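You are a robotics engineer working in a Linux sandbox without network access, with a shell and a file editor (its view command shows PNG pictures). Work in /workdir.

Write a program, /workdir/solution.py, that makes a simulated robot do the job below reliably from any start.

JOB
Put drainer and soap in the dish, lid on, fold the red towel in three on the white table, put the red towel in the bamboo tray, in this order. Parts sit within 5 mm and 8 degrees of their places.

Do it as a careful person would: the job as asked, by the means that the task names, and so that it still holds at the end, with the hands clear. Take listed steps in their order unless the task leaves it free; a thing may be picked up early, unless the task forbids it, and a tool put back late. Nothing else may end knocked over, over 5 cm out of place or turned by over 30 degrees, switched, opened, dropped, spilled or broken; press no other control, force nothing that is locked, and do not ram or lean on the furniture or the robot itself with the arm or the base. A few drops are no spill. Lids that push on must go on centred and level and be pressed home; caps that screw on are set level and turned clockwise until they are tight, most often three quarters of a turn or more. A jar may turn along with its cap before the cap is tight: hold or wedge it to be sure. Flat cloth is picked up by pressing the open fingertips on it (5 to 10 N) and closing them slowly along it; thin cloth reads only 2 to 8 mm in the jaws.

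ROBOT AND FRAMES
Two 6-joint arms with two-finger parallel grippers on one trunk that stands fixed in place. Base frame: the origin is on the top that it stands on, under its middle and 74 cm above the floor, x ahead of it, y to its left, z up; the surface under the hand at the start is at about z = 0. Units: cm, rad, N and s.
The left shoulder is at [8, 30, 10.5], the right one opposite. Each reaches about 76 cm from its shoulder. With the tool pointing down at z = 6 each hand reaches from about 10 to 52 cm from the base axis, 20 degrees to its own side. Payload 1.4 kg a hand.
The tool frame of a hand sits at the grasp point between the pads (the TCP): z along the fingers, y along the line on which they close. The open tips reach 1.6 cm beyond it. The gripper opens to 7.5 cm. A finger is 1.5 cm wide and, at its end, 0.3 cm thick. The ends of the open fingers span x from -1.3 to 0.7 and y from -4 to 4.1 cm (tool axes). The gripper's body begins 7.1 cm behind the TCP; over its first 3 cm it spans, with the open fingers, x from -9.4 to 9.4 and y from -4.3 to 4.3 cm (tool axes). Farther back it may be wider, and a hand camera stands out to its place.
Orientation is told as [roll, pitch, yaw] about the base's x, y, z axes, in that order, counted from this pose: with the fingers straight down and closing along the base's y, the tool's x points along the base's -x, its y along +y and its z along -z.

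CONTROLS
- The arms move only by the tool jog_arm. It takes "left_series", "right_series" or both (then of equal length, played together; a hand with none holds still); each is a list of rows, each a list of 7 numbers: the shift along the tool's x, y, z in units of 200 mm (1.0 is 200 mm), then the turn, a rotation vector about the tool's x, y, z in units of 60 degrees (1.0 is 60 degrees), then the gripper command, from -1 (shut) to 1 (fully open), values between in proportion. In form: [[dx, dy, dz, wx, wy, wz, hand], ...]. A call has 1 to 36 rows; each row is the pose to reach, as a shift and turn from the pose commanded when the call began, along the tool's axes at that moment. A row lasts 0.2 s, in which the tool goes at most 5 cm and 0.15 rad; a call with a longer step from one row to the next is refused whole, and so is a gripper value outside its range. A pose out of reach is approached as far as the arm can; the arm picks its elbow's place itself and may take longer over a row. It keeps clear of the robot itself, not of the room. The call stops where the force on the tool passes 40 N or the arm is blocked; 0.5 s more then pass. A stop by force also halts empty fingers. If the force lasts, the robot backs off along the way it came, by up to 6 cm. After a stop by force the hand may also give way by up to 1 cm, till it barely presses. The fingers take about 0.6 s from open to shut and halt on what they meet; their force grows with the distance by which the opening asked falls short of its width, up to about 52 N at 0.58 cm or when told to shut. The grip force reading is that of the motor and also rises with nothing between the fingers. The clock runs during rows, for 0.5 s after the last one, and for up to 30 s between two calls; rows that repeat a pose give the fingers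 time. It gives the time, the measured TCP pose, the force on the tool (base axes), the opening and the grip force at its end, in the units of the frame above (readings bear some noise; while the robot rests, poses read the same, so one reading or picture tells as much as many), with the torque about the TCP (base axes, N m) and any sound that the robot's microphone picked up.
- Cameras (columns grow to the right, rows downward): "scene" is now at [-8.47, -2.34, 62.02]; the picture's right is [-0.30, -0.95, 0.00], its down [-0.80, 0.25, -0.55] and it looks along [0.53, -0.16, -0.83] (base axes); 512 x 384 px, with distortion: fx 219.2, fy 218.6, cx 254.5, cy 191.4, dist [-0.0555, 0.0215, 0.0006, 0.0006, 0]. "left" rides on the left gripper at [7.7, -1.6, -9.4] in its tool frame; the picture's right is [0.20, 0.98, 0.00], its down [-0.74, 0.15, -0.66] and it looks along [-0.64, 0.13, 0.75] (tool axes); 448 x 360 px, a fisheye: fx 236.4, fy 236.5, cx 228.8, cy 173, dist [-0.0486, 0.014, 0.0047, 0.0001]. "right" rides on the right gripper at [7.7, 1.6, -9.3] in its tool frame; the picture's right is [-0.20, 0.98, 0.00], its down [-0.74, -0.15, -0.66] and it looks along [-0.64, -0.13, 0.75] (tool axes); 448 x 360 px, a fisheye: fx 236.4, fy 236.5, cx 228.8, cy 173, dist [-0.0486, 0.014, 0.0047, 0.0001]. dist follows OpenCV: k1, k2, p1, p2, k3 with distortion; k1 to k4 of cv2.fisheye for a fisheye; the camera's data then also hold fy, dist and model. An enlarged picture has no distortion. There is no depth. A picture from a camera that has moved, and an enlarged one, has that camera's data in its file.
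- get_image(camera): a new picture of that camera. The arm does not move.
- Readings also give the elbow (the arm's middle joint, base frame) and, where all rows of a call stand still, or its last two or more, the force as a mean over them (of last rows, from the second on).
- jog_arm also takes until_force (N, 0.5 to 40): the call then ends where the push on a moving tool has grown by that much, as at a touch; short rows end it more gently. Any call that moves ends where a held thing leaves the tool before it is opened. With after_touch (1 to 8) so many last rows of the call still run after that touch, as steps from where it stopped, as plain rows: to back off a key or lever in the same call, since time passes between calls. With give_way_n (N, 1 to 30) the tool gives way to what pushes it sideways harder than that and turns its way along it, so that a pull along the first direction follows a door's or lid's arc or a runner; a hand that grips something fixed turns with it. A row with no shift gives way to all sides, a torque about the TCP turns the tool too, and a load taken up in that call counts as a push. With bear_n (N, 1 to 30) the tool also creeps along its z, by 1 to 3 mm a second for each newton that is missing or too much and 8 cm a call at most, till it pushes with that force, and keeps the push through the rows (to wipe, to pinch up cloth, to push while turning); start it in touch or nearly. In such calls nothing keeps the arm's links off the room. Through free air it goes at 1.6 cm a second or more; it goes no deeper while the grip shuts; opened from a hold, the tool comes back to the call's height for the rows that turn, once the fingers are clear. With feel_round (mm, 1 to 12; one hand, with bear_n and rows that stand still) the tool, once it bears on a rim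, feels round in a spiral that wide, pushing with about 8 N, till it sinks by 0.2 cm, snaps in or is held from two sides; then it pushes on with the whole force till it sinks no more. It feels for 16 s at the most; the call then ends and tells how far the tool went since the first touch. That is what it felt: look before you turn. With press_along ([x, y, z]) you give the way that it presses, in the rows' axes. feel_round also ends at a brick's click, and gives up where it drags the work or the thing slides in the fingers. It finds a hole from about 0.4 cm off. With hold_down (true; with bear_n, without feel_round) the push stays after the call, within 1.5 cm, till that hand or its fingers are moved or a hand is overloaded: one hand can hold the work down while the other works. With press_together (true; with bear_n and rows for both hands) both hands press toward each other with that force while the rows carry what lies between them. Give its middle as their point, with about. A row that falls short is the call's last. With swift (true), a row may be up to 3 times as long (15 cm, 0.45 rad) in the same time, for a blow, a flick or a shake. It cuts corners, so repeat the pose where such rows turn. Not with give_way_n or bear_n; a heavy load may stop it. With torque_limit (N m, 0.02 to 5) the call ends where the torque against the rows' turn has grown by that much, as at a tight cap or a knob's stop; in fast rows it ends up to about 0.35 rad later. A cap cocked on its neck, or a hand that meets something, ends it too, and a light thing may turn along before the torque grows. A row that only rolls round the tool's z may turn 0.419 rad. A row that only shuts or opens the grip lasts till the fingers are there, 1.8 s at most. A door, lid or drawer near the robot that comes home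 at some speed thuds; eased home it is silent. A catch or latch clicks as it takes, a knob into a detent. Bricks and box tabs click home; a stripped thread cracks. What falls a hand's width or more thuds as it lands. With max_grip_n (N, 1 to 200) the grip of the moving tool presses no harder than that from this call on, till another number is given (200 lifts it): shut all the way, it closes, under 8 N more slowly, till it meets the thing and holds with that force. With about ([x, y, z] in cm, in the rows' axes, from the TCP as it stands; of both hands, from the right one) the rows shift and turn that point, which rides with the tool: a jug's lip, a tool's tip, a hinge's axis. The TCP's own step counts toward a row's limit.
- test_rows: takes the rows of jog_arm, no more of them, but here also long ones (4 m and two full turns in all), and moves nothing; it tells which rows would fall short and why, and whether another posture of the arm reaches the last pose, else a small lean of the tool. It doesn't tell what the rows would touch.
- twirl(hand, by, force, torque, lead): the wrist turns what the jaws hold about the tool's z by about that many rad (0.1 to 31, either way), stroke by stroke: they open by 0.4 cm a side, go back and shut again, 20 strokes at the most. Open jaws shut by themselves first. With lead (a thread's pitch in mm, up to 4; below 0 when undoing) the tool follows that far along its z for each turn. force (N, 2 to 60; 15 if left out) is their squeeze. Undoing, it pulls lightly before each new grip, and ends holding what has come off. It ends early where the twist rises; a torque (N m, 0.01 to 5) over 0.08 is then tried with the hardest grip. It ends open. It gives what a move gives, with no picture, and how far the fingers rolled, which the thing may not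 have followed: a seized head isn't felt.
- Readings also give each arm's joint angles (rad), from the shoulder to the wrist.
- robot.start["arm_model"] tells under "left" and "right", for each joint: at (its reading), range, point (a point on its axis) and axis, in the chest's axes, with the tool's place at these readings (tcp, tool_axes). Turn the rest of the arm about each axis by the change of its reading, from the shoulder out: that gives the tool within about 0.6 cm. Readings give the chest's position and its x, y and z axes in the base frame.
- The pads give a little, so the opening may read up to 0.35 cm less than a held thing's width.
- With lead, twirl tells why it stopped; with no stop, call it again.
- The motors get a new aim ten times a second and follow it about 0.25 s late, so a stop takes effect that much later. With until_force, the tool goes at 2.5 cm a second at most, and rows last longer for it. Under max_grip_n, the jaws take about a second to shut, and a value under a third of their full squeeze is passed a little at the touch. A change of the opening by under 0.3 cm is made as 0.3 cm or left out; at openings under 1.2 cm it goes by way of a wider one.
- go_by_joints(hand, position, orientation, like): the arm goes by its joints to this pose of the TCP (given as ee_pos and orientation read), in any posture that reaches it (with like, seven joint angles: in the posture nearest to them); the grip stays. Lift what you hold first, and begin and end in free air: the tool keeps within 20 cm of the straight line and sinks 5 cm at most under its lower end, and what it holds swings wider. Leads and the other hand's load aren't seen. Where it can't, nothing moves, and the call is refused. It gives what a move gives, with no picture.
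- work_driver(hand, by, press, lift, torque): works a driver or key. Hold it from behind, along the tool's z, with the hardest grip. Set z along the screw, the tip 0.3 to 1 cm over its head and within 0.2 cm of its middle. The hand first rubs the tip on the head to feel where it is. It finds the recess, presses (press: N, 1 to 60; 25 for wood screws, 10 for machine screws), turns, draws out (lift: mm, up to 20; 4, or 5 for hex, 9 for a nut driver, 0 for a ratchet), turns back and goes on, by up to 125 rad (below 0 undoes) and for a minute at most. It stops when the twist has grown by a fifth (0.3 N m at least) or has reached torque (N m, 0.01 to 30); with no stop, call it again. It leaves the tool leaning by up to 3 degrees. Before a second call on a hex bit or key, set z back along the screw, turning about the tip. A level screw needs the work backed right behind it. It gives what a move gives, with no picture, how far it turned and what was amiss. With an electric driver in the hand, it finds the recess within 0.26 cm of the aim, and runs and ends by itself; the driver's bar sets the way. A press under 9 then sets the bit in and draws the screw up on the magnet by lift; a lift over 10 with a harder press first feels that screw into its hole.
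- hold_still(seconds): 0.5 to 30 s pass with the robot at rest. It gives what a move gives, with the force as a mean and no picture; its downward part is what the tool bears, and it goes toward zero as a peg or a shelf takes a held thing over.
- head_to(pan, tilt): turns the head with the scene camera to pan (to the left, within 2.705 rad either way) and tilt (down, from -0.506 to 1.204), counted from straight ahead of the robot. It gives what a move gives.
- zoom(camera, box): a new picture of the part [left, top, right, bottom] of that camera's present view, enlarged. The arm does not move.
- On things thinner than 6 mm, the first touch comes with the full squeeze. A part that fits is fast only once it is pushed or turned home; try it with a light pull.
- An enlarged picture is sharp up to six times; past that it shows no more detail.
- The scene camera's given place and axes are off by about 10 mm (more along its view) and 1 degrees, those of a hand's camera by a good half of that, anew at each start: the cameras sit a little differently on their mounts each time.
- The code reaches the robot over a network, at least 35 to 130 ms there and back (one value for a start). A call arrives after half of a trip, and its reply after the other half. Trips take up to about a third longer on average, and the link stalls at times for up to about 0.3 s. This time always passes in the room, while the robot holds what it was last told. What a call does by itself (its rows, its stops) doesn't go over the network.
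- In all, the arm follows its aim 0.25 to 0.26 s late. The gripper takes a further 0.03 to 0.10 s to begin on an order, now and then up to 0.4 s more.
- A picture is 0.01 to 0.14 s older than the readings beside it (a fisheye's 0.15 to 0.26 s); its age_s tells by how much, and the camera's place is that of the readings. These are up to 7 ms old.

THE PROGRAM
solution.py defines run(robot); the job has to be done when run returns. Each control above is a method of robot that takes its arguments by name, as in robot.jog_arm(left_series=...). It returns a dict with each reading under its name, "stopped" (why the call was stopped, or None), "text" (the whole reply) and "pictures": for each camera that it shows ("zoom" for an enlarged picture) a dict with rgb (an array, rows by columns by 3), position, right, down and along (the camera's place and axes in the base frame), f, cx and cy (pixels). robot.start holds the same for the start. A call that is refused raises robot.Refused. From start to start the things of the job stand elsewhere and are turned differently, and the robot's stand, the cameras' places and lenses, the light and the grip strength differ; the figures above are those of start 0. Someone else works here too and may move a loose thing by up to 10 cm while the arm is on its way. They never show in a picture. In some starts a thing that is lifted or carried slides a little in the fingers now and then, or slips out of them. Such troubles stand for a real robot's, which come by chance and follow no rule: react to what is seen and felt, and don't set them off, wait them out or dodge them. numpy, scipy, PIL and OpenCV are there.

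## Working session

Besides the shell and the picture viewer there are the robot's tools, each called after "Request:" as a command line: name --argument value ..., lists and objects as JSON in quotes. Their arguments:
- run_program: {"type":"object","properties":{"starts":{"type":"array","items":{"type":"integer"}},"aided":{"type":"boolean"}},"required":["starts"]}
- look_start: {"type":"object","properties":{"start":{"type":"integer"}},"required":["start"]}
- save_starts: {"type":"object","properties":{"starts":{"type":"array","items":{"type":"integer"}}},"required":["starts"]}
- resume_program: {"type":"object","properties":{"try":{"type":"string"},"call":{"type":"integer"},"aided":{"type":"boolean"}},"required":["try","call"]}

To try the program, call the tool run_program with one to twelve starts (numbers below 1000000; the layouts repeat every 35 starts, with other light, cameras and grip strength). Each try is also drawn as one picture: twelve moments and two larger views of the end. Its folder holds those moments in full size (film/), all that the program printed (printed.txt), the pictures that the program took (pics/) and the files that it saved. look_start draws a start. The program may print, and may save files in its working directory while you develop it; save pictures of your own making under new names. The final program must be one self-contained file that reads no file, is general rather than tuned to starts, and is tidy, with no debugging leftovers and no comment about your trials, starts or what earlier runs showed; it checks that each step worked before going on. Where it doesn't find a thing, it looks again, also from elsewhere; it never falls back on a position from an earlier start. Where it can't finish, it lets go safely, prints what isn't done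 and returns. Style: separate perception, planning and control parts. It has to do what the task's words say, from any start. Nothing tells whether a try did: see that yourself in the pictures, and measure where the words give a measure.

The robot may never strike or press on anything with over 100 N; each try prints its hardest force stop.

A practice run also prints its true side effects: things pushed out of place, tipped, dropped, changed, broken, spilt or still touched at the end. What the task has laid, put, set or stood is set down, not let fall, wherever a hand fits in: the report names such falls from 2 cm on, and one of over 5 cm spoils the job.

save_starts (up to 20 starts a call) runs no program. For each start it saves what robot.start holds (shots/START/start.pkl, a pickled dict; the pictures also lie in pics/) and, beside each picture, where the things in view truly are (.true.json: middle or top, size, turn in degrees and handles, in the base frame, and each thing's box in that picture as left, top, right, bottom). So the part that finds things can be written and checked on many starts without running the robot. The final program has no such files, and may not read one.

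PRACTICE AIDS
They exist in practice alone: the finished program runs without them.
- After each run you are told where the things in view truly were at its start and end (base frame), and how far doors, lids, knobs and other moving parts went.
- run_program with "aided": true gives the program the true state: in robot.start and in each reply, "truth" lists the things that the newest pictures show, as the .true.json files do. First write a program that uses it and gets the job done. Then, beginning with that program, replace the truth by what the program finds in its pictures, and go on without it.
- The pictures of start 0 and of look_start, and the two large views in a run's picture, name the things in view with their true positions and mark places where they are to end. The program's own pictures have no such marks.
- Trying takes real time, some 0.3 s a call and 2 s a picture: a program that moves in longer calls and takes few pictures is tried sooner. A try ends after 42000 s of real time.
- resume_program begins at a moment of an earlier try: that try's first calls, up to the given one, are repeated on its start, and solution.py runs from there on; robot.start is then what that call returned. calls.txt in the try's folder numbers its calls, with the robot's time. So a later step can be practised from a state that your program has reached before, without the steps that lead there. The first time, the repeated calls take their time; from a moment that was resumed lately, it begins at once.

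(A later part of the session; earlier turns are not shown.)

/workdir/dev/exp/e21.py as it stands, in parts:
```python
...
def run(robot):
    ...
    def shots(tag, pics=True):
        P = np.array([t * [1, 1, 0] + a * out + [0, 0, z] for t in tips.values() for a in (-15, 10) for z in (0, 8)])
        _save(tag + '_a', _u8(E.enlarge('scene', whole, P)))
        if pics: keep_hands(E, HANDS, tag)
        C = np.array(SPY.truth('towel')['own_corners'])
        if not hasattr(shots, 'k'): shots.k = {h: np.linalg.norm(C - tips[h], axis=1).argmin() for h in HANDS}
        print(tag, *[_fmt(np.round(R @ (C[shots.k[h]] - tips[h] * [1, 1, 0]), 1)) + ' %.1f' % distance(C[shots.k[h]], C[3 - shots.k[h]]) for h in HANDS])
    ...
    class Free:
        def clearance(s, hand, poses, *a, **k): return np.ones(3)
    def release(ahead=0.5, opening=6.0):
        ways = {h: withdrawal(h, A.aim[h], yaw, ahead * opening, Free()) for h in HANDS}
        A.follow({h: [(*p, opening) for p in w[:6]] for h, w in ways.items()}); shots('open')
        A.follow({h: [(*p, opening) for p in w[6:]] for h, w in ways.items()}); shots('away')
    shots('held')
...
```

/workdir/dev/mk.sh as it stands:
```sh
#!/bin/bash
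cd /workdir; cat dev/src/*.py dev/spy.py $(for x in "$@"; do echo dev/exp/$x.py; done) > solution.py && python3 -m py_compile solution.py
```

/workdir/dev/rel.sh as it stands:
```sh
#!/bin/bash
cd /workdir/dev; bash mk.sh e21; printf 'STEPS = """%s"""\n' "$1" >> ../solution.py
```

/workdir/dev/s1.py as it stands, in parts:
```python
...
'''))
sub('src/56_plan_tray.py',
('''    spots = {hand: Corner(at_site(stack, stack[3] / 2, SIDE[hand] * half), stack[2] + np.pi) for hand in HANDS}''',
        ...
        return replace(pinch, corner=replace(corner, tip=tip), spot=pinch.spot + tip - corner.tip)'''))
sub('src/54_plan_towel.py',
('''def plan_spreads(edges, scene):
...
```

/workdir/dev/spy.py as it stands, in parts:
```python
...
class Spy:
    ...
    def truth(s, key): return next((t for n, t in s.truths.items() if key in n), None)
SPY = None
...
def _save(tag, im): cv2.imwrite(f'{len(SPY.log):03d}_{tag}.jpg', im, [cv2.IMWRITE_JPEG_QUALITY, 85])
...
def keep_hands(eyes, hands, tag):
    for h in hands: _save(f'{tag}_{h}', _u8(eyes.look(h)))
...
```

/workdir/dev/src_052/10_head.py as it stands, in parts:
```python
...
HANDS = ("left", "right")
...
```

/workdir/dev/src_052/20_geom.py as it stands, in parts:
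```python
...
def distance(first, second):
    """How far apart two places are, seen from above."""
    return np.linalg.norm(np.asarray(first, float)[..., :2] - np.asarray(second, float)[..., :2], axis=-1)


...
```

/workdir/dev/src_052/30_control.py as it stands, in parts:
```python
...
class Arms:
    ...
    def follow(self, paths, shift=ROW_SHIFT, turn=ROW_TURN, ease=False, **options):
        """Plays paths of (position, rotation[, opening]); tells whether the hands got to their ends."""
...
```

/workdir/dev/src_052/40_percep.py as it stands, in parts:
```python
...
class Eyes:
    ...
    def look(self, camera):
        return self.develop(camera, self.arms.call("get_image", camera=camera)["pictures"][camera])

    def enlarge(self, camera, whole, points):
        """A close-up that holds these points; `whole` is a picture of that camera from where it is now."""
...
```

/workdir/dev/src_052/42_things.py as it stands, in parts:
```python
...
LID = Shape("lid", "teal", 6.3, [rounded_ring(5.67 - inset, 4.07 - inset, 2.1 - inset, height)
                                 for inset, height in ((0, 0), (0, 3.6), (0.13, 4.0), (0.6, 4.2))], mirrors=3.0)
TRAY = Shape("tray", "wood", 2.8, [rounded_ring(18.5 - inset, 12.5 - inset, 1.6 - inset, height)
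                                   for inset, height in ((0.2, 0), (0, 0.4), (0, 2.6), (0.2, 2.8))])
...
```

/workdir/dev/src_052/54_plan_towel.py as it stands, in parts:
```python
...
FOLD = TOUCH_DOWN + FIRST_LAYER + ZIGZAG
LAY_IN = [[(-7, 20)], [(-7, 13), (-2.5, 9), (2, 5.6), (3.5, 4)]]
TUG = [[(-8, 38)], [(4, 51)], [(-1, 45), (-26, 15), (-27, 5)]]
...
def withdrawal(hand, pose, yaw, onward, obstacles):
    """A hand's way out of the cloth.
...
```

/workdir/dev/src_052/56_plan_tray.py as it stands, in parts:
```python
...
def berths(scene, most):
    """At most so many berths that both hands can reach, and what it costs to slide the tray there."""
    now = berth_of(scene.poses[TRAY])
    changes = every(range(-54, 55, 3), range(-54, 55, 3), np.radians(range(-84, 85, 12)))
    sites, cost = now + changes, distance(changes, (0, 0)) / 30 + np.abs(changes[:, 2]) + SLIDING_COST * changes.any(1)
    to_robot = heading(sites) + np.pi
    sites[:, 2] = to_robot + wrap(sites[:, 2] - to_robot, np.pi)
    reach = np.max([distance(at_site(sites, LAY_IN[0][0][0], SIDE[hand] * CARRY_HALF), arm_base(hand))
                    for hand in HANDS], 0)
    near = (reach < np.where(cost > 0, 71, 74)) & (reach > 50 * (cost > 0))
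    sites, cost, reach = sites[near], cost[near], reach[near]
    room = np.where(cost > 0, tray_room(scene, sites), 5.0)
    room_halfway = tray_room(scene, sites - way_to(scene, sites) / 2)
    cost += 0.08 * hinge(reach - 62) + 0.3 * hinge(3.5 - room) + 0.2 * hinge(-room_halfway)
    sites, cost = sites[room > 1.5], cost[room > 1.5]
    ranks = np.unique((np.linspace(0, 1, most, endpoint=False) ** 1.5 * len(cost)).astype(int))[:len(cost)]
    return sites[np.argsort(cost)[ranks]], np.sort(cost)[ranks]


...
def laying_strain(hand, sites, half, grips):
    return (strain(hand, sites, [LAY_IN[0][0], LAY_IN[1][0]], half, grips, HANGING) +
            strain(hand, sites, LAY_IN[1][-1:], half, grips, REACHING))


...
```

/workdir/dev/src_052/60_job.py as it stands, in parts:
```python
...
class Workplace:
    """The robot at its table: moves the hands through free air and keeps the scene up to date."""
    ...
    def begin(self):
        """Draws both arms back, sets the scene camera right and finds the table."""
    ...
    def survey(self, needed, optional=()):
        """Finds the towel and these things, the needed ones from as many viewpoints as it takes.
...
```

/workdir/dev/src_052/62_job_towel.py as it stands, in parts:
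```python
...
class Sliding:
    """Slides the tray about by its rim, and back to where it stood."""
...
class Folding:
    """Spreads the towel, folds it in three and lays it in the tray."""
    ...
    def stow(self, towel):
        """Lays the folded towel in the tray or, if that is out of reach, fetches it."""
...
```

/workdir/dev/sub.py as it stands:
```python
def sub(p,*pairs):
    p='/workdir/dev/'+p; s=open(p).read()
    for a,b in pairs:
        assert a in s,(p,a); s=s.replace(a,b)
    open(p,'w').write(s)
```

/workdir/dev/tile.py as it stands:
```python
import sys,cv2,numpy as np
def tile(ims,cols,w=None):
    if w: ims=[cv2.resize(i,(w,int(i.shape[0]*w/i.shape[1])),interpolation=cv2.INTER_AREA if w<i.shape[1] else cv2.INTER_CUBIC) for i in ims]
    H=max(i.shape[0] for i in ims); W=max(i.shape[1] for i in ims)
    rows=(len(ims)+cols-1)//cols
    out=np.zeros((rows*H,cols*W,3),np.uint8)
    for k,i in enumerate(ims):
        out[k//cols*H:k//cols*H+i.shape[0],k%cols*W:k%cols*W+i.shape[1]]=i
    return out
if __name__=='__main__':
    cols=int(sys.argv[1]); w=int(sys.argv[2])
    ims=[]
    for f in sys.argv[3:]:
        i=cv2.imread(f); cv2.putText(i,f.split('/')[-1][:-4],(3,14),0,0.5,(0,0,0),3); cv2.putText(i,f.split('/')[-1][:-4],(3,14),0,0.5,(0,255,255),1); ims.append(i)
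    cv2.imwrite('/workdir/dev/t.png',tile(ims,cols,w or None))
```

View /workdir/dev/t.png

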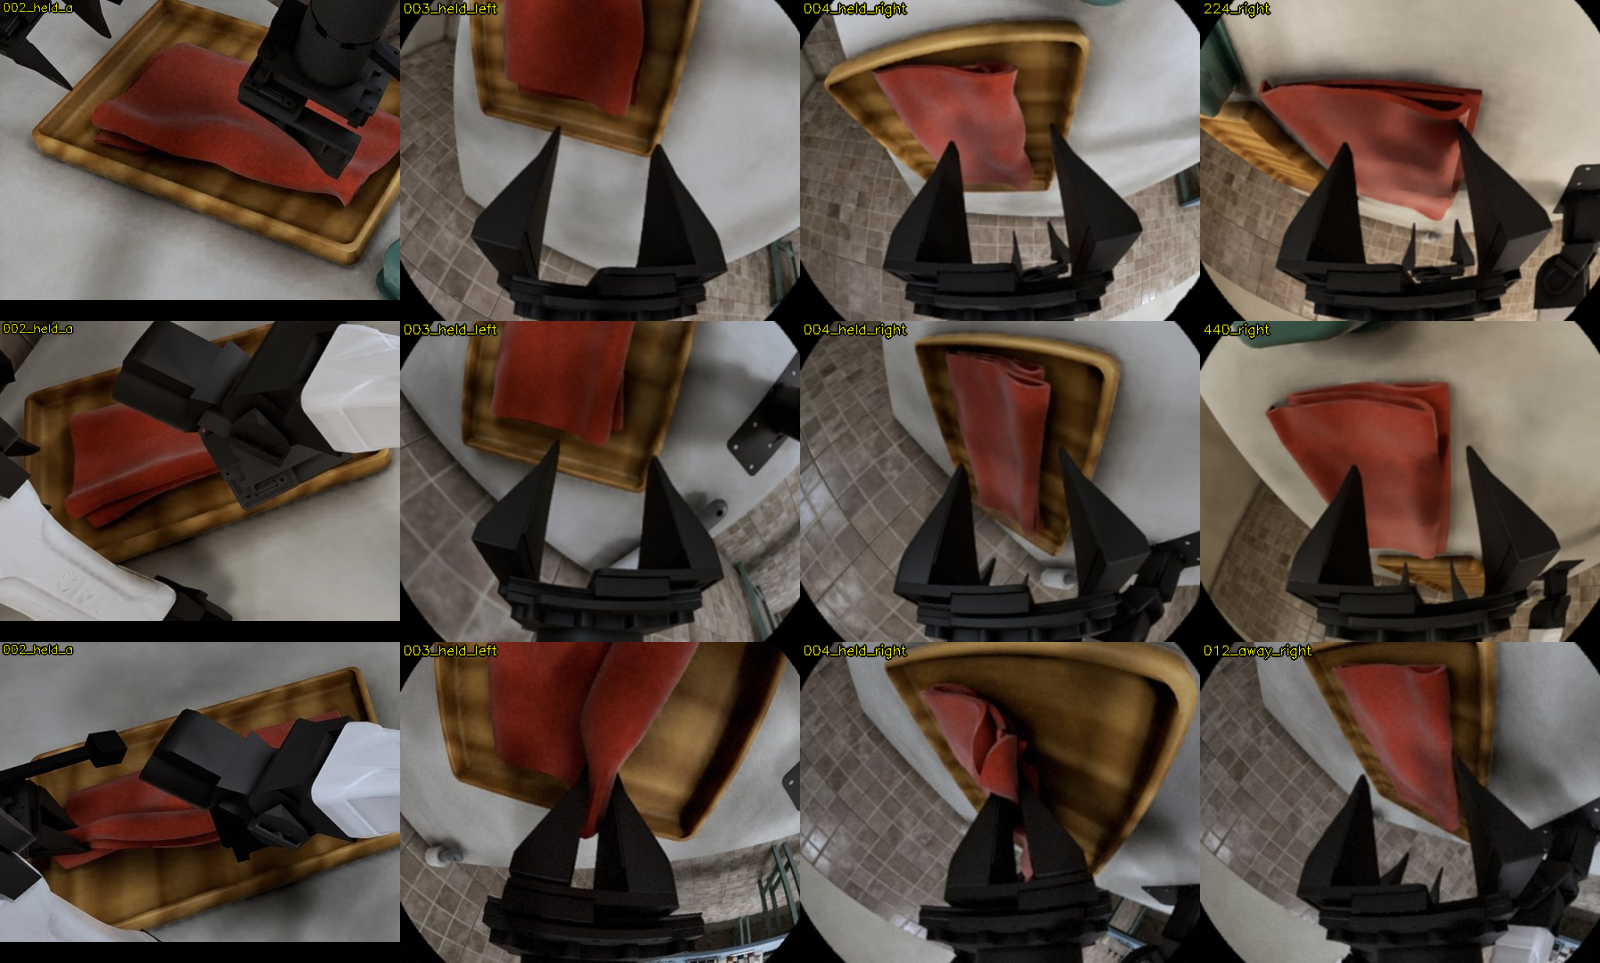

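```bash
cd /workdir/dev && python3 - <<'E'
from sub import sub
sub('exp/e21.py',
("    def release(ahead=0.5, opening=6.0):\n        ways = {h: withdrawal(h, A.aim[h], yaw, ahead * opening, Free()) for h in HANDS}\n        A.follow({h: [(*p, opening) for p in w[:6]] for h, w in ways.items()}); shots('open')\n",
 "    def release(ahead=0.5, opening=6.0, hands=HANDS):\n        ways = {h: withdrawal(h, A.aim[h], yaw, ahead * opening, Free()) for h in hands}\n        A.follow({h: [(*p, opening) for p in w[:6]] for h, w in ways.items()}); shots('open')\n"),
("        _save(tag + '_a', _u8(E.enlarge('scene', whole, P)))\n        if pics: keep_hands(E, HANDS, tag)\n", "        keep_hands(E, ['right'], tag)\n"))
E
bash rel.sh "
for w in (1.5, 2.5, 3.5, 4.5, 6.0):
    move((0.5, 0), w); shots('w%.0f' % (w * 10))
release(0)
"
```

```text
(no output)
```

Request:
resume_program --try "051_start1098" --call 190 --aided true

```text
start 1098: the program ran to its end; ended at 272 s after 16 calls; force stops 0; side effects: none; picture: runs/059_start1098/film.png
truly, at the start (base frame, cm): teal soap dish middle [40.8, -10.2, 0.7], turned 46.0 degrees; slatted soap drainer middle [23.8, -20.0, 0.7], turned -139.0 degrees; purple soap bar middle [31.1, -2.5, 1.0], turned 8.0 degrees; teal china lid middle [24.4, 5.7, 3.2], turned -136.0 degrees; red towel middle [41.0, 24.7, 2.0], its own corners [[53.4, 22.7, 1.7], [41.3, 29.7, 0.3], [22.2, 31.5, 0.3], [39.2, 12.3, 0.5]], 31% lying open; white table top [33.5, 28.7, 0.0], turned 54.0 degrees; bamboo tray inside top [53.1, 50.0, 0.6], turned 34.0 degrees; bamboo tray middle [53.1, 50.0, 1.4], turned 34.0 degrees
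truly, at the end (base frame, cm): teal soap dish middle [40.8, -10.2, 0.7], turned 45.0 degrees; teal china lid middle [40.8, -10.4, 3.7], turned -135.0 degrees; red towel middle [30.5, 37.4, 1.7], its own corners [[42.5, 26.0, 2.6], [31.8, 53.4, 1.5], [17.9, 47.5, 0.9], [31.0, 22.9, 0.9]], 33% lying open; white table top [33.5, 28.7, 0.0], turned 54.0 degrees; bamboo tray inside top [31.3, 37.4, 0.6], turned 21.0 degrees; bamboo tray middle [31.3, 37.4, 1.4], turned 21.0 degrees
held [0.7,-3.0,4.1] 9.9 [1.7,1.7,3.4] 11.1
w15 [1.6,-3.0,3.8] 10.6 [2.2,1.7,2.8] 11.6
w25 [2.6,-3.1,3.7] 11.7 [2.4,2.5,0.9] 12.0
w35 [3.8,-3.1,4.1] 12.8 [2.4,2.5,0.9] 11.9
w45 [4.4,-2.9,3.8] 13.4 [2.4,2.5,0.9] 11.9
w60 [6.0,-2.8,0.9] 15.1 [2.4,2.5,0.9] 11.9
open [6.0,-2.8,0.9] 15.1 [2.4,2.5,0.9] 11.9
away [6.0,-2.8,0.9] 15.1 [2.4,2.5,0.9] 11.9
```

```bash
cd /workdir && ls runs/059_start1098 | tr '\n' ' '; python3 - <<'E'
import cv2,glob,sys
sys.path.insert(0,'dev')
from tile import tile
ims=[]
for f in sorted(glob.glob('runs/059_start1098/*_right.jpg'))[:6]:
    i=cv2.imread(f)[30:260,90:400].copy(); i=cv2.resize(i,None,fx=1.6,fy=1.6,interpolation=cv2.INTER_CUBIC); i=cv2.convertScaleAbs(i,alpha=1.5); cv2.putText(i,f.split('/')[-1][:-4],(3,14),0,0.5,(0,255,255),1); ims.append(i)
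cv2.imwrite('dev/t.png',tile(ims,3))
E
```

```text
002_held_right.jpg 004_w15_right.jpg 006_w25_right.jpg 008_w35_right.jpg 010_w45_right.jpg 012_w60_right.jpg 014_open_right.jpg 016_away_right.jpg calls.txt film film.png log.pkl out.txt pics printed.txt solution.py 
```

View /workdir/dev/t.png

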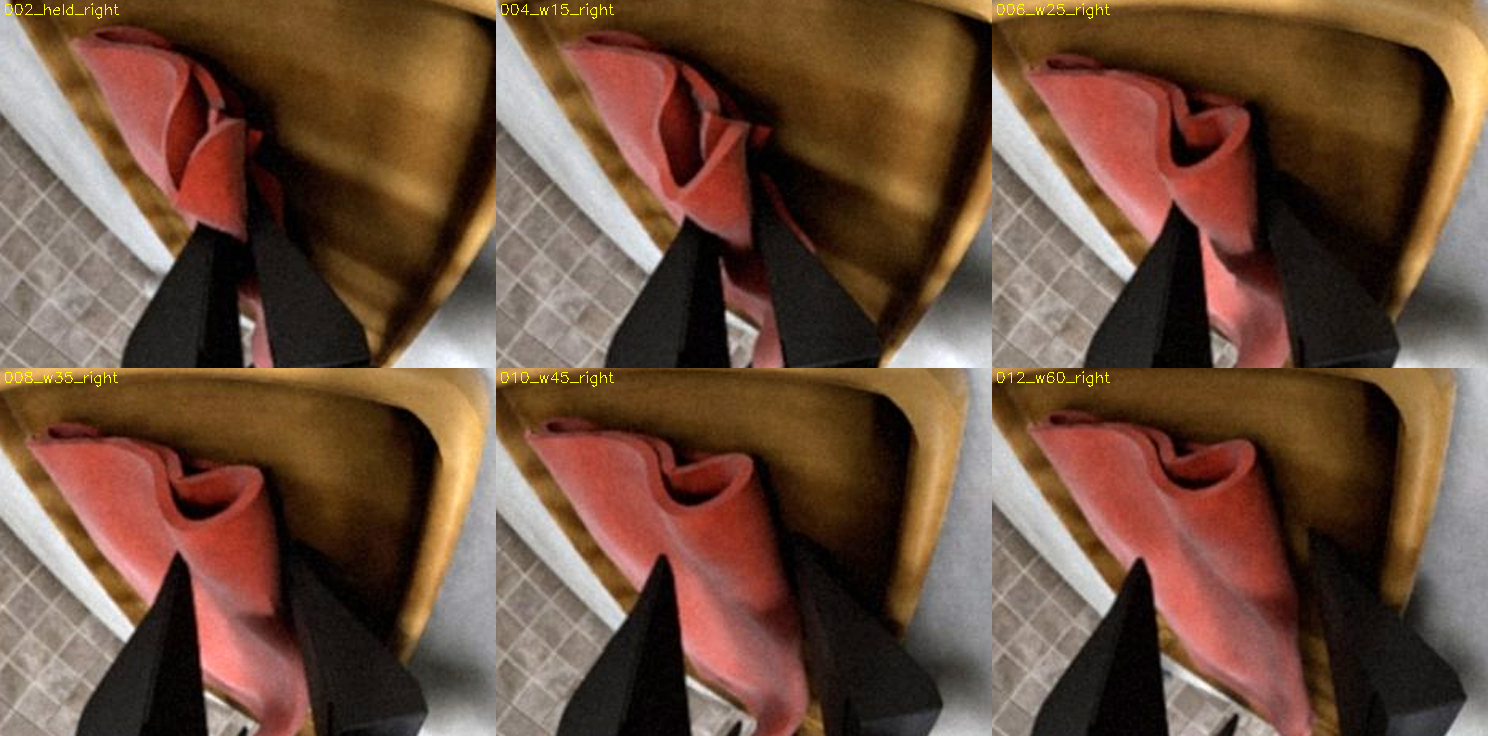

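```bash
cd /workdir/dev && bash rel.sh "move((-0.7, 2.5)); release()"
```

```text
(no output)
```

Request:
resume_program --try "051_start1098" --call 190 --aided true

```text
start 1098: the program ran to its end; ended at 266 s after 7 calls; force stops 0; side effects: none; picture: runs/060_start1098/film.png
truly, at the start (base frame, cm): teal soap dish middle [40.8, -10.2, 0.7], turned 46.0 degrees; slatted soap drainer middle [23.8, -20.0, 0.7], turned -139.0 degrees; purple soap bar middle [31.1, -2.5, 1.0], turned 8.0 degrees; teal china lid middle [24.4, 5.7, 3.2], turned -136.0 degrees; red towel middle [41.0, 24.7, 2.0], its own corners [[53.4, 22.7, 1.7], [41.3, 29.7, 0.3], [22.2, 31.5, 0.3], [39.2, 12.3, 0.5]], 31% lying open; white table top [33.5, 28.7, 0.0], turned 54.0 degrees; bamboo tray inside top [53.1, 50.0, 0.6], turned 34.0 degrees; bamboo tray middle [53.1, 50.0, 1.4], turned 34.0 degrees
truly, at the end (base frame, cm): teal china lid middle [40.8, -10.4, 3.7], turned -135.0 degrees; red towel middle [29.5, 37.2, 1.5], its own corners [[41.7, 25.9, 3.3], [31.2, 53.4, 1.5], [17.0, 47.9, 0.9], [28.4, 21.7, 0.9]], 34% lying open; white table top [33.5, 28.7, 0.0], turned 54.0 degrees; bamboo tray inside top [31.3, 37.5, 0.6], turned 21.0 degrees; bamboo tray middle [31.3, 37.5, 1.4], turned 21.0 degrees
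held [0.7,-3.0,4.1] 9.9 [1.7,1.7,3.4] 11.1
open [6.7,-3.5,0.9] 15.2 [5.2,2.6,0.9] 13.8
away [6.7,-3.5,0.9] 15.2 [5.2,2.7,0.9] 13.9
```

```bash
cd /workdir/dev && bash rel.sh "release(hands=['left']); release(hands=['right'])"
```

```text
(no output)
```

Request:
resume_program --try "051_start1098" --call 190 --aided true

```text
start 1098: the program ran to its end; ended at 269 s after 10 calls; force stops 0; side effects: none; picture: runs/061_start1098/film.png
truly, at the start (base frame, cm): teal soap dish middle [40.8, -10.2, 0.7], turned 46.0 degrees; slatted soap drainer middle [23.8, -20.0, 0.7], turned -139.0 degrees; purple soap bar middle [31.1, -2.5, 1.0], turned 8.0 degrees; teal china lid middle [24.4, 5.7, 3.2], turned -136.0 degrees; red towel middle [41.0, 24.7, 2.0], its own corners [[53.4, 22.7, 1.7], [41.3, 29.7, 0.3], [22.2, 31.5, 0.3], [39.2, 12.3, 0.5]], 31% lying open; white table top [33.5, 28.7, 0.0], turned 54.0 degrees; bamboo tray inside top [53.1, 50.0, 0.6], turned 34.0 degrees; bamboo tray middle [53.1, 50.0, 1.4], turned 34.0 degrees
truly, at the end (base frame, cm): teal china lid middle [40.8, -10.4, 3.7], turned -135.0 degrees; red towel middle [30.6, 37.3, 1.7], its own corners [[42.6, 26.2, 2.5], [31.9, 53.4, 1.5], [17.9, 47.6, 0.9], [31.3, 22.9, 0.9]], 33% lying open; white table top [33.5, 28.7, 0.0], turned 54.0 degrees; bamboo tray inside top [31.3, 37.5, 0.6], turned 21.0 degrees; bamboo tray middle [31.3, 37.5, 1.4], turned 21.0 degrees
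held [0.7,-3.0,4.1] 9.9 [1.7,1.7,3.4] 11.1
open [6.0,-2.9,0.9] 15.2 [1.7,1.7,3.4] 11.1
away [6.0,-2.9,0.9] 15.2 [1.7,1.7,3.4] 11.1
open [6.0,-2.9,0.9] 15.2 [2.1,2.6,0.9] 11.8
away [6.0,-2.9,0.9] 15.2 [2.1,2.6,0.9] 11.8
```

```bash
cd /workdir/dev && bash rel.sh "move((-1.8, 4.5)); release()"
```

```text
(no output)
```

Request:
resume_program --try "051_start1098" --call 190 --aided true

```text
start 1098: the program ran to its end; ended at 266 s after 7 calls; force stops 0; side effects: none; picture: runs/062_start1098/film.png
truly, at the start (base frame, cm): teal soap dish middle [40.8, -10.2, 0.7], turned 46.0 degrees; slatted soap drainer middle [23.8, -20.0, 0.7], turned -139.0 degrees; purple soap bar middle [31.1, -2.5, 1.0], turned 8.0 degrees; teal china lid middle [24.4, 5.7, 3.2], turned -136.0 degrees; red towel middle [41.0, 24.7, 2.0], its own corners [[53.4, 22.7, 1.7], [41.3, 29.7, 0.3], [22.2, 31.5, 0.3], [39.2, 12.3, 0.5]], 31% lying open; white table top [33.5, 28.7, 0.0], turned 54.0 degrees; bamboo tray inside top [53.1, 50.0, 0.6], turned 34.0 degrees; bamboo tray middle [53.1, 50.0, 1.4], turned 34.0 degrees
truly, at the end (base frame, cm): teal china lid middle [40.8, -10.4, 3.7], turned -135.0 degrees; red towel middle [29.1, 37.2, 1.5], its own corners [[42.7, 27.0, 1.8], [29.7, 53.3, 1.5], [16.0, 47.1, 0.9], [28.0, 21.8, 0.9]], 34% lying open; white table top [33.5, 28.7, 0.0], turned 54.0 degrees; bamboo tray inside top [31.3, 37.5, 0.6], turned 21.0 degrees; bamboo tray middle [31.3, 37.5, 1.4], turned 21.0 degrees
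held [0.7,-3.0,4.1] 9.9 [1.7,1.7,3.4] 11.1
open [8.0,-3.1,0.9] 15.0 [5.5,2.5,0.9] 15.6
away [8.0,-3.1,0.9] 15.0 [5.5,2.5,0.9] 15.6
```

Request:
resume_program --try "052_start613" --call 431 --aided true

```text
start 613: the program ran to its end; ended at 848 s after 7 calls; force stops 0; side effects: none; picture: runs/063_start613/film.png
truly, at the start (base frame, cm): teal soap dish middle [18.1, 5.5, 0.7], turned -46.0 degrees; slatted soap drainer middle [27.9, -25.8, 0.7], turned -3.0 degrees; purple soap bar middle [34.7, -7.1, 1.0], turned 20.0 degrees; teal china lid middle [15.6, -14.8, 3.2], turned 23.0 degrees; red towel middle [42.0, 17.7, 1.9], its own corners [[54.4, 25.1, 0.5], [39.0, 24.3, 0.3], [31.1, 19.7, 2.8], [49.9, 6.6, 0.3]], 29% lying open; white table top [29.5, 22.6, 0.0], turned 56.0 degrees; bamboo tray inside top [54.7, 51.1, 0.6], turned 65.0 degrees; bamboo tray middle [54.7, 51.1, 1.4], turned 65.0 degrees
truly, at the end (base frame, cm): teal soap dish middle [17.6, 4.5, 0.7], turned -38.0 degrees; teal china lid middle [17.7, 4.2, 3.7], turned -38.0 degrees; red towel middle [29.0, 40.0, 1.7], its own corners [[41.2, 28.3, 2.0], [30.9, 56.2, 0.9], [18.8, 51.3, 0.9], [27.1, 25.2, 0.9]], 34% lying open; white table top [29.5, 22.6, 0.0], turned 56.0 degrees; bamboo tray inside top [30.9, 39.8, 0.6], turned 16.0 degrees; bamboo tray middle [30.9, 39.8, 1.4], turned 16.0 degrees
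held [0.6,-2.0,3.9] 10.3 [1.5,2.5,3.8] 11.0
open [4.8,-3.3,0.9] 13.1 [5.2,1.5,0.9] 14.4
away [4.8,-3.3,0.9] 13.1 [5.2,1.5,0.9] 14.4
```

```bash
cd /workdir/dev && bash rel.sh "move((-0.7, 2.5)); release()"
```

```text
(no output)
```

Request:
resume_program --try "052_start613" --call 431 --aided true

```text
start 613: the program ran to its end; ended at 848 s after 7 calls; force stops 0; side effects: none; picture: runs/064_start613/film.png
truly, at the start (base frame, cm): teal soap dish middle [18.1, 5.5, 0.7], turned -46.0 degrees; slatted soap drainer middle [27.9, -25.8, 0.7], turned -3.0 degrees; purple soap bar middle [34.7, -7.1, 1.0], turned 20.0 degrees; teal china lid middle [15.6, -14.8, 3.2], turned 23.0 degrees; red towel middle [42.0, 17.7, 1.9], its own corners [[54.4, 25.1, 0.5], [39.0, 24.3, 0.3], [31.1, 19.7, 2.8], [49.9, 6.6, 0.3]], 29% lying open; white table top [29.5, 22.6, 0.0], turned 56.0 degrees; bamboo tray inside top [54.7, 51.1, 0.6], turned 65.0 degrees; bamboo tray middle [54.7, 51.1, 1.4], turned 65.0 degrees
truly, at the end (base frame, cm): teal soap dish middle [17.6, 4.5, 0.7], turned -38.0 degrees; teal china lid middle [17.7, 4.2, 3.7], turned -38.0 degrees; red towel middle [29.4, 39.5, 1.5], its own corners [[41.3, 27.6, 2.0], [32.0, 55.7, 0.9], [16.4, 49.8, 0.9], [27.5, 24.0, 0.9]], 35% lying open; white table top [29.5, 22.6, 0.0], turned 56.0 degrees; bamboo tray inside top [30.9, 39.8, 0.6], turned 16.0 degrees; bamboo tray middle [30.9, 39.8, 1.4], turned 16.0 degrees
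held [0.6,-2.0,3.9] 10.3 [1.5,2.5,3.8] 11.0
open [7.6,-2.6,0.9] 16.7 [5.2,2.6,0.9] 14.2
away [7.6,-2.6,0.9] 16.7 [5.2,2.7,0.9] 14.3
```

Request:
resume_program --try "052_start606" --call 416 --aided true

```text
start 606: the program ran to its end; ended at 779 s after 7 calls; force stops 0; side effects: none; picture: runs/065_start606/film.png
truly, at the start (base frame, cm): teal soap dish middle [34.6, -25.5, 0.7], turned 72.0 degrees; slatted soap drainer middle [49.2, -49.5, 0.7], turned -12.0 degrees; purple soap bar middle [45.3, -29.5, 1.0], turned -122.0 degrees; teal china lid middle [28.7, -46.7, 3.2], turned 32.0 degrees; red towel middle [35.5, -2.6, 2.0], its own corners [[44.3, 8.5, 0.7], [30.2, 1.8, 0.3], [24.2, -3.8, 3.5], [45.8, -10.3, 0.3]], 28% lying open; white table top [29.1, -3.2, 0.0], turned 84.0 degrees; bamboo tray inside top [37.8, 25.1, 0.6], turned 81.0 degrees; bamboo tray middle [37.8, 25.1, 1.4], turned 81.0 degrees; succulent middle [-5.5, -60.7, 5.3], turned 84.0 degrees
truly, at the end (base frame, cm): teal soap dish middle [34.6, -25.5, 0.7], turned 72.0 degrees; teal china lid middle [34.7, -25.7, 3.7], turned 72.0 degrees; red towel middle [31.8, 37.0, 1.8], its own corners [[23.0, 48.9, 0.9], [33.9, 21.9, 0.9], [45.1, 26.1, 0.9], [34.8, 53.7, 1.1]], 35% lying open; bamboo tray inside top [32.4, 38.4, 0.6], turned 23.0 degrees; bamboo tray middle [32.4, 38.4, 1.4], turned 23.0 degrees; lint roller middle [5.4, 55.8, 2.6], turned 88.0 degrees
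held [0.2,-0.9,3.0] 11.1 [-0.6,3.5,3.1] 10.0
open [1.4,-2.0,0.9] 12.7 [2.8,3.6,0.9] 12.8
away [1.4,-2.0,0.9] 12.7 [2.0,4.0,0.9] 12.0
```

```bash
cd /workdir/dev; cat exp/p2.py; sed -n 385,420p ../runs/052_start606/calls.txt | tr '\n' ';'; sed -n 1,110p src/60_job.py
```

```text
class suppress:
    def __init__(s, k): s.k = k
    def __enter__(s): pass
    def __exit__(s, t, e, tb):
        if t and issubclass(t, s.k): note('failed', e); return True
def finish(place, F):
    try: F.run(); measure(F, 'laid')
    finally: F.sliding.put_back()
    note('STOWED', F.stowed(F.look())); measure(F, 'end')
    note('DONE')
def measure(F, tag):
    F.eyes.look('scene'); t = true_thing(TRAY); goal = np.array([*t['centre'][:2], np.radians(t['yaw'])])
    C = np.array(SPY.truth('towel')['own_corners']); L = np.column_stack([(C[:, :2] - goal[:2]) @ turn_about(2, goal[2])[:2, :2], C[:, 2]])
    a, b = (e[np.argsort(e[:, 1])] for e in (L[:2], L[2:]))
    note('M', tag, np.round(a, 1), np.round(b, 1), 'len %.1f %.1f' % (distance(*a), distance(*b)), SPY.truth('towel')['lies_open'], SPY.truth('towel')['top_z'])
@guarded
def run(robot):
    place=Workplace(robot); place.begin()
    if robot.start['time'] > 1:
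        place.survey((TRAY, LID)); F = Folding(place, Sliding(place))
        if F.look().is_stack(): F.folded = np.pi
        return finish(place, F)
    place.survey(THINGS); Assembly(place).run()
    note('PARTS', [truth_error(s) for s in Assembly.ORDER])
    finish(place, Folding(place, Sliding(place)))
385 734.7 s jog_arm;386 735.5 s jog_arm;387 736.2 s jog_arm;388 737.0 s jog_arm;389 737.7 s jog_arm;390 738.5 s jog_arm;391 739.4 s jog_arm;392 740.5 s jog_arm;393 744.0 s jog_arm;394 744.7 s jog_arm;395 744.8 s get_image;396 744.9 s zoom;397 745.0 s zoom;398 745.2 s get_image;399 745.3 s zoom;400 750.9 s jog_arm;401 754.0 s jog_arm;402 754.9 s jog_arm;403 755.0 s get_image;404 755.1 s get_image;405 757.1 s jog_arm;406 759.2 s jog_arm;407 760.0 s jog_arm;408 760.7 s jog_arm;409 761.5 s jog_arm;410 763.9 s jog_arm;411 765.2 s jog_arm;412 766.2 s jog_arm;413 766.2 s get_image;414 766.3 s zoom;415 772.0 s jog_arm;416 775.2 s jog_arm;417 777.6 s jog_arm;418 781.4 s jog_arm;419 785.3 s jog_arm;420 785.4 s get_image;

# ======================================================================================================================
# The job: getting about and looking round
# ======================================================================================================================

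class Workplace:
    """The robot at its table: moves the hands through free air and keeps the scene up to date."""

    HEAD_TILT = 1.0

    def __init__(self, robot):
        self.arms = Arms(robot)
        self.eyes = Eyes(self.arms)
        self.scene = None
        self.pan = None

    def begin(self):
        """Draws both arms back, sets the scene camera right and finds the table."""
        self.play({hand: np.linspace(self.arms.joints(hand), PARKED, 30) for hand in HANDS}, OPEN)
        self.turn_head(0.0)
        if not self.eyes.calibrate_scene():
            self.eyes.calibrate_scene()
        self.scene = Scene(find_table(self.eyes.look("scene")))
        note('table', self.scene.table[0], np.degrees(yaw_of(self.scene.table)), self.eyes.correction['scene'])

    def turn_head(self, pan):
        if pan != self.pan:
            self.arms.call("head_to", pan=pan, tilt=self.HEAD_TILT)
            self.pan = pan

    def play(self, paths, opening):
        """Moves the arms together along paths of joint angles."""
        count = int(max(rows_needed(hand, path)[-1] for hand, path in paths.items())) + 1
        poses = {hand: [(*forward(hand, joints), opening) for joints in spread_over(hand, path, count)]
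                 for hand, path in paths.items()}
        if not self.arms.follow(poses):
            raise Failed("an arm was stopped on its way")
        for hand in self.arms.unsure & set(paths):
            self.arms.resync(hand, paths[hand])

    def travel(self, hand, joints, opening, scene=None):
        """Takes an empty hand to these joint angles, round all that is known to be in the way."""
        if joints is None or joint_room(joints) < 0:
            raise Failed(f"the {hand} hand cannot reach its aim")
        self.arms.check_aim(hand)
        start, other = inverse(hand, *self.arms.aim[hand]), other_hand(hand)
        start = self.arms.joints(hand) if joint_room(start) < -0.05 else start
        if np.abs(joints - start).max() > 0.03:
            path = joint_path(hand, start, joints, opening, Obstacles(scene or self.scene),
                              arm_spheres(other, self.arms.joints(other), OPEN))
            if path is None:
                raise Failed(f"the {hand} arm finds no free way")
            self.play({hand: path}, opening)

    def park(self, swing=0.0):
        """Draws the arms back, swung outward by this angle, the one that is farther from there first."""
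        goal = PARKED - [swing, 0, 0, 0, 0, 0]
        for hand in sorted(HANDS, key=lambda hand: -np.abs(self.arms.joints(hand) - goal).sum()):
            self.travel(hand, goal, OPEN)

    def viewpoints(self):
        """Brings one camera after another into place: the head's past the arms, then those of the hands."""
        for swing, pan in ((0.0, 0.0), (0.9, 0.0), (-0.5, 0.0), (0.9, -0.6), (0.9, 0.6)):
            self.park(swing)
            self.turn_head(pan)
            yield "scene"
        for hand, swing in itertools.product(HANDS[::-1], (0.8, 0.0, -0.8)):
            self.park()
            self.travel(hand, LOOKOUT - [swing, 0, 0, 0, 0, 0], OPEN)
            yield hand

    def survey(self, needed, optional=()):
        """Finds the towel and these things, the needed ones from as many viewpoints as it takes.

        A doubtful sighting of a needed thing counts only if it is the best from three viewpoints.
        """
        scene, doubtful = self.scene, {shape: NOT_SEEN for shape in THINGS if shape in (*needed, *optional)}
        for count, camera in enumerate(self.viewpoints(), 1):
            whole = self.eyes.look(camera)
            for shape in list(doubtful):
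                doubtful[shape] = best_fit(doubtful[shape], find_thing(self.eyes, camera, whole, shape, scene))
                if doubtful[shape][1] > BEYOND_DOUBT[shape]:
                    scene.poses[shape], _ = doubtful.pop(shape)
                    doubtful.update({other: NOT_SEEN for other in doubtful if other.material == shape.material})
            if count == 1:
                overview, scene.cloth = whole, cloth_points(whole, scene.table)
            sighted = {shape: pose for shape, (pose, _) in doubtful.items() if pose}
            missing = [shape for shape in needed if shape in doubtful and (count < 3 or shape not in sighted)]
            scene.poses.update({} if missing else sighted)
            scene.clutter = find_clutter(overview, scene)
            if not missing:
                return
        raise Failed(f"the {missing[0].name} is nowhere to be seen")


# ======================================================================================================================
# The job: the soap dish
# ======================================================================================================================

class Assembly:
    """Puts the drainer, the soap and the lid in their places."""

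    ORDER = (DRAINER, SOAP, LID)
    GRIP_FORCE = 25

    def __init__(self, workplace):
        self.place, self.arms, self.eyes = workplace, workplace.arms, workplace.eyes
        self.held, self.misses = None, 0
```

```bash
cd /workdir/dev && cat > exp/e22.py <<'E'
def keep_fit(*a): pass
LOW = []
def towel_truth(tag):
    C = np.array(SPY.truth('towel')['own_corners'])
    if not LOW: LOW.extend(sorted((2, 3) if C[2:, 0].mean() < C[:2, 0].mean() else (0, 1), key=lambda k: -C[k, 1]))
    print(tag, *['%.1f z%.1f' % (distance(C[k], C[3 - k]), C[k, 2]) for k in LOW], end='; ')
@guarded
def run(robot):
    """resume at the look before the stow"""
    place = Workplace(robot); place.begin(); place.survey((TRAY, LID)); F = Folding(place, Sliding(place)); F.folded = np.pi
    real = Folding.press
    def press(self, pinches):
        keep_hands(self.eyes, pinches, 'aim'); real(self, pinches); keep_hands(self.eyes, pinches, 'pressed')
    Folding.press = press
    for _ in range(2):
        F.stow(F.look())
        if F.dropped: break
    F.eyes.look('scene'); towel_truth('end')
E
python3 - <<'E'
from sub import sub
sub('src/54_plan_towel.py',("LAY_IN = [[(-7, 20)], [(-7, 13), (-2.5, 9), (2, 5.6), (3.5, 4)]]","LAY_IN = [[(3, 20)], [(-7, 12)], [(-2.5, 9.3), (2.5, 7)]]"))
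sub('src/56_plan_tray.py',("LAY_IN[0][0][0]","LAY_IN[1][0][0]"),("LAY_IN[1][-1:]","LAY_IN[2][-1:]"))
E
grep -n "LAY_IN" src/*.py | cut -c1-170; grep -n "^TRAY\|^RIM_" src/*.py; bash mk.sh e22
```

```text
src/54_plan_towel.py:46:LAY_IN = [[(3, 20)], [(-7, 12)], [(-2.5, 9.3), (2.5, 7)]]
src/56_plan_tray.py:51:    reach = np.max([distance(at_site(sites, LAY_IN[1][0][0], SIDE[hand] * CARRY_HALF), arm_base(hand))
src/56_plan_tray.py:84:    return (strain(hand, sites, [LAY_IN[0][0], LAY_IN[1][0]], half, grips, HANGING) +
src/56_plan_tray.py:85:            strain(hand, sites, LAY_IN[2][-1:], half, grips, REACHING))
src/56_plan_tray.py:173:        for move in first_workable(then, pinches, stack[2], hold, [site], LAY_IN):
src/62_job_towel.py:181:        self.stroke(move.site, LAY_IN)
src/62_job_towel.py:191:        for tries_left in range(4 if move.stroke is LAY_IN else 2, -1, -1):
src/62_job_towel.py:195:            if not hands and tries_left and move.stroke is LAY_IN:
src/42_things.py:37:TRAY = Shape("tray", "wood", 2.8, [rounded_ring(18.5 - inset, 12.5 - inset, 1.6 - inset, height)
src/42_things.py:39:RIM_WIDTH = 0.9
src/42_things.py:40:RIM_HALF = TRAY.half - RIM_WIDTH / 2
src/56_plan_tray.py:14:RIM_OPENING, RIM_HOLD = 3.2, 1.55
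```

Request:
resume_program --try "052_start610" --call 190 --aided true

```text
start 610: the program ran to its end; ended at 294 s after 55 calls; force stops 0; side effects: none; picture: runs/066_start610/film.png
truly, at the start (base frame, cm): teal soap dish middle [33.1, -3.9, 0.7], turned 49.0 degrees; slatted soap drainer middle [33.8, -18.1, 0.7], turned -114.0 degrees; purple soap bar middle [19.1, 7.4, 1.0], turned 137.0 degrees; teal china lid middle [17.1, -12.9, 3.2], turned -118.0 degrees; red towel middle [41.1, 22.0, 2.0], its own corners [[55.2, 18.4, 0.8], [43.4, 28.8, 0.3], [26.9, 34.8, 4.1], [38.3, 9.1, 0.3]], 29% lying open; white table top [36.2, 25.1, 0.0], turned 46.0 degrees; bamboo tray middle [62.5, 46.9, 1.4], turned 65.0 degrees
truly, at the end (base frame, cm): teal soap dish middle [33.9, -4.8, 0.7], turned 43.0 degrees; teal china lid middle [33.9, -5.1, 3.7], turned -137.0 degrees; red towel middle [53.5, 14.2, 1.9], its own corners [[55.0, -3.1, 1.6], [65.6, 24.0, 1.2], [50.6, 30.5, 0.9], [41.8, 4.0, 0.9]], 34% lying open; white table top [36.2, 25.1, 0.0], turned 46.0 degrees; bamboo tray inside top [55.4, 15.7, 0.6], turned -24.0 degrees; bamboo tray middle [55.4, 15.7, 1.4], turned -24.0 degrees
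look 17.5 z0.3 15.9 z0.3; under 10.4 z6.2 8.1 z4.2; leg 3.3 z19.7 5.5 z16.5; leg 4.3 z11.1 5.7 z8.9; leg 8.9 z7.6 7.2 z4.7; end 16.3 z0.9 15.0 z0.9;
```

Request:
resume_program --try "052_start606" --call 394 --aided true

```text
start 606: the program ran to its end; ended at 784 s after 45 calls; force stops 0; side effects: none; picture: runs/067_start606/film.png
truly, at the start (base frame, cm): teal soap dish middle [34.6, -25.5, 0.7], turned 72.0 degrees; slatted soap drainer middle [49.2, -49.5, 0.7], turned -12.0 degrees; purple soap bar middle [45.3, -29.5, 1.0], turned -122.0 degrees; teal china lid middle [28.7, -46.7, 3.2], turned 32.0 degrees; red towel middle [35.5, -2.6, 2.0], its own corners [[44.3, 8.5, 0.7], [30.2, 1.8, 0.3], [24.2, -3.8, 3.5], [45.8, -10.3, 0.3]], 28% lying open; white table top [29.1, -3.2, 0.0], turned 84.0 degrees; bamboo tray inside top [37.8, 25.1, 0.6], turned 81.0 degrees; bamboo tray middle [37.8, 25.1, 1.4], turned 81.0 degrees; succulent middle [-5.5, -60.7, 5.3], turned 84.0 degrees
truly, at the end (base frame, cm): teal china lid middle [34.7, -25.7, 3.7], turned 72.0 degrees; red towel middle [31.8, 36.9, 1.9], its own corners [[22.9, 48.8, 0.9], [37.5, 23.3, 1.1], [47.2, 28.2, 0.9], [33.0, 53.8, 0.9]], 35% lying open; white table top [29.1, -3.2, 0.0], turned 84.0 degrees; bamboo tray inside top [32.4, 38.4, 0.6], turned 23.0 degrees; bamboo tray middle [32.4, 38.4, 1.4], turned 23.0 degrees; lint roller middle [5.4, 55.8, 2.6], turned 88.0 degrees
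look 13.3 z0.3 13.0 z0.3; under 8.9 z6.1 9.4 z5.5; leg 2.3 z19.8 2.6 z18.8; leg 1.4 z12.1 3.1 z10.4; leg 8.0 z7.1 9.1 z5.4; end 11.3 z0.9 10.9 z1.1;
```

```bash
cd /workdir && R=runs/067_start606; python3 dev/tile.py 4 400 $R/*_towel.jpg $R/*_aim_*.jpg $R/*_under.jpg $(ls $R/*_leg.jpg | tail -2) $R/*_released_*.jpg
```

```text
(no output)
```

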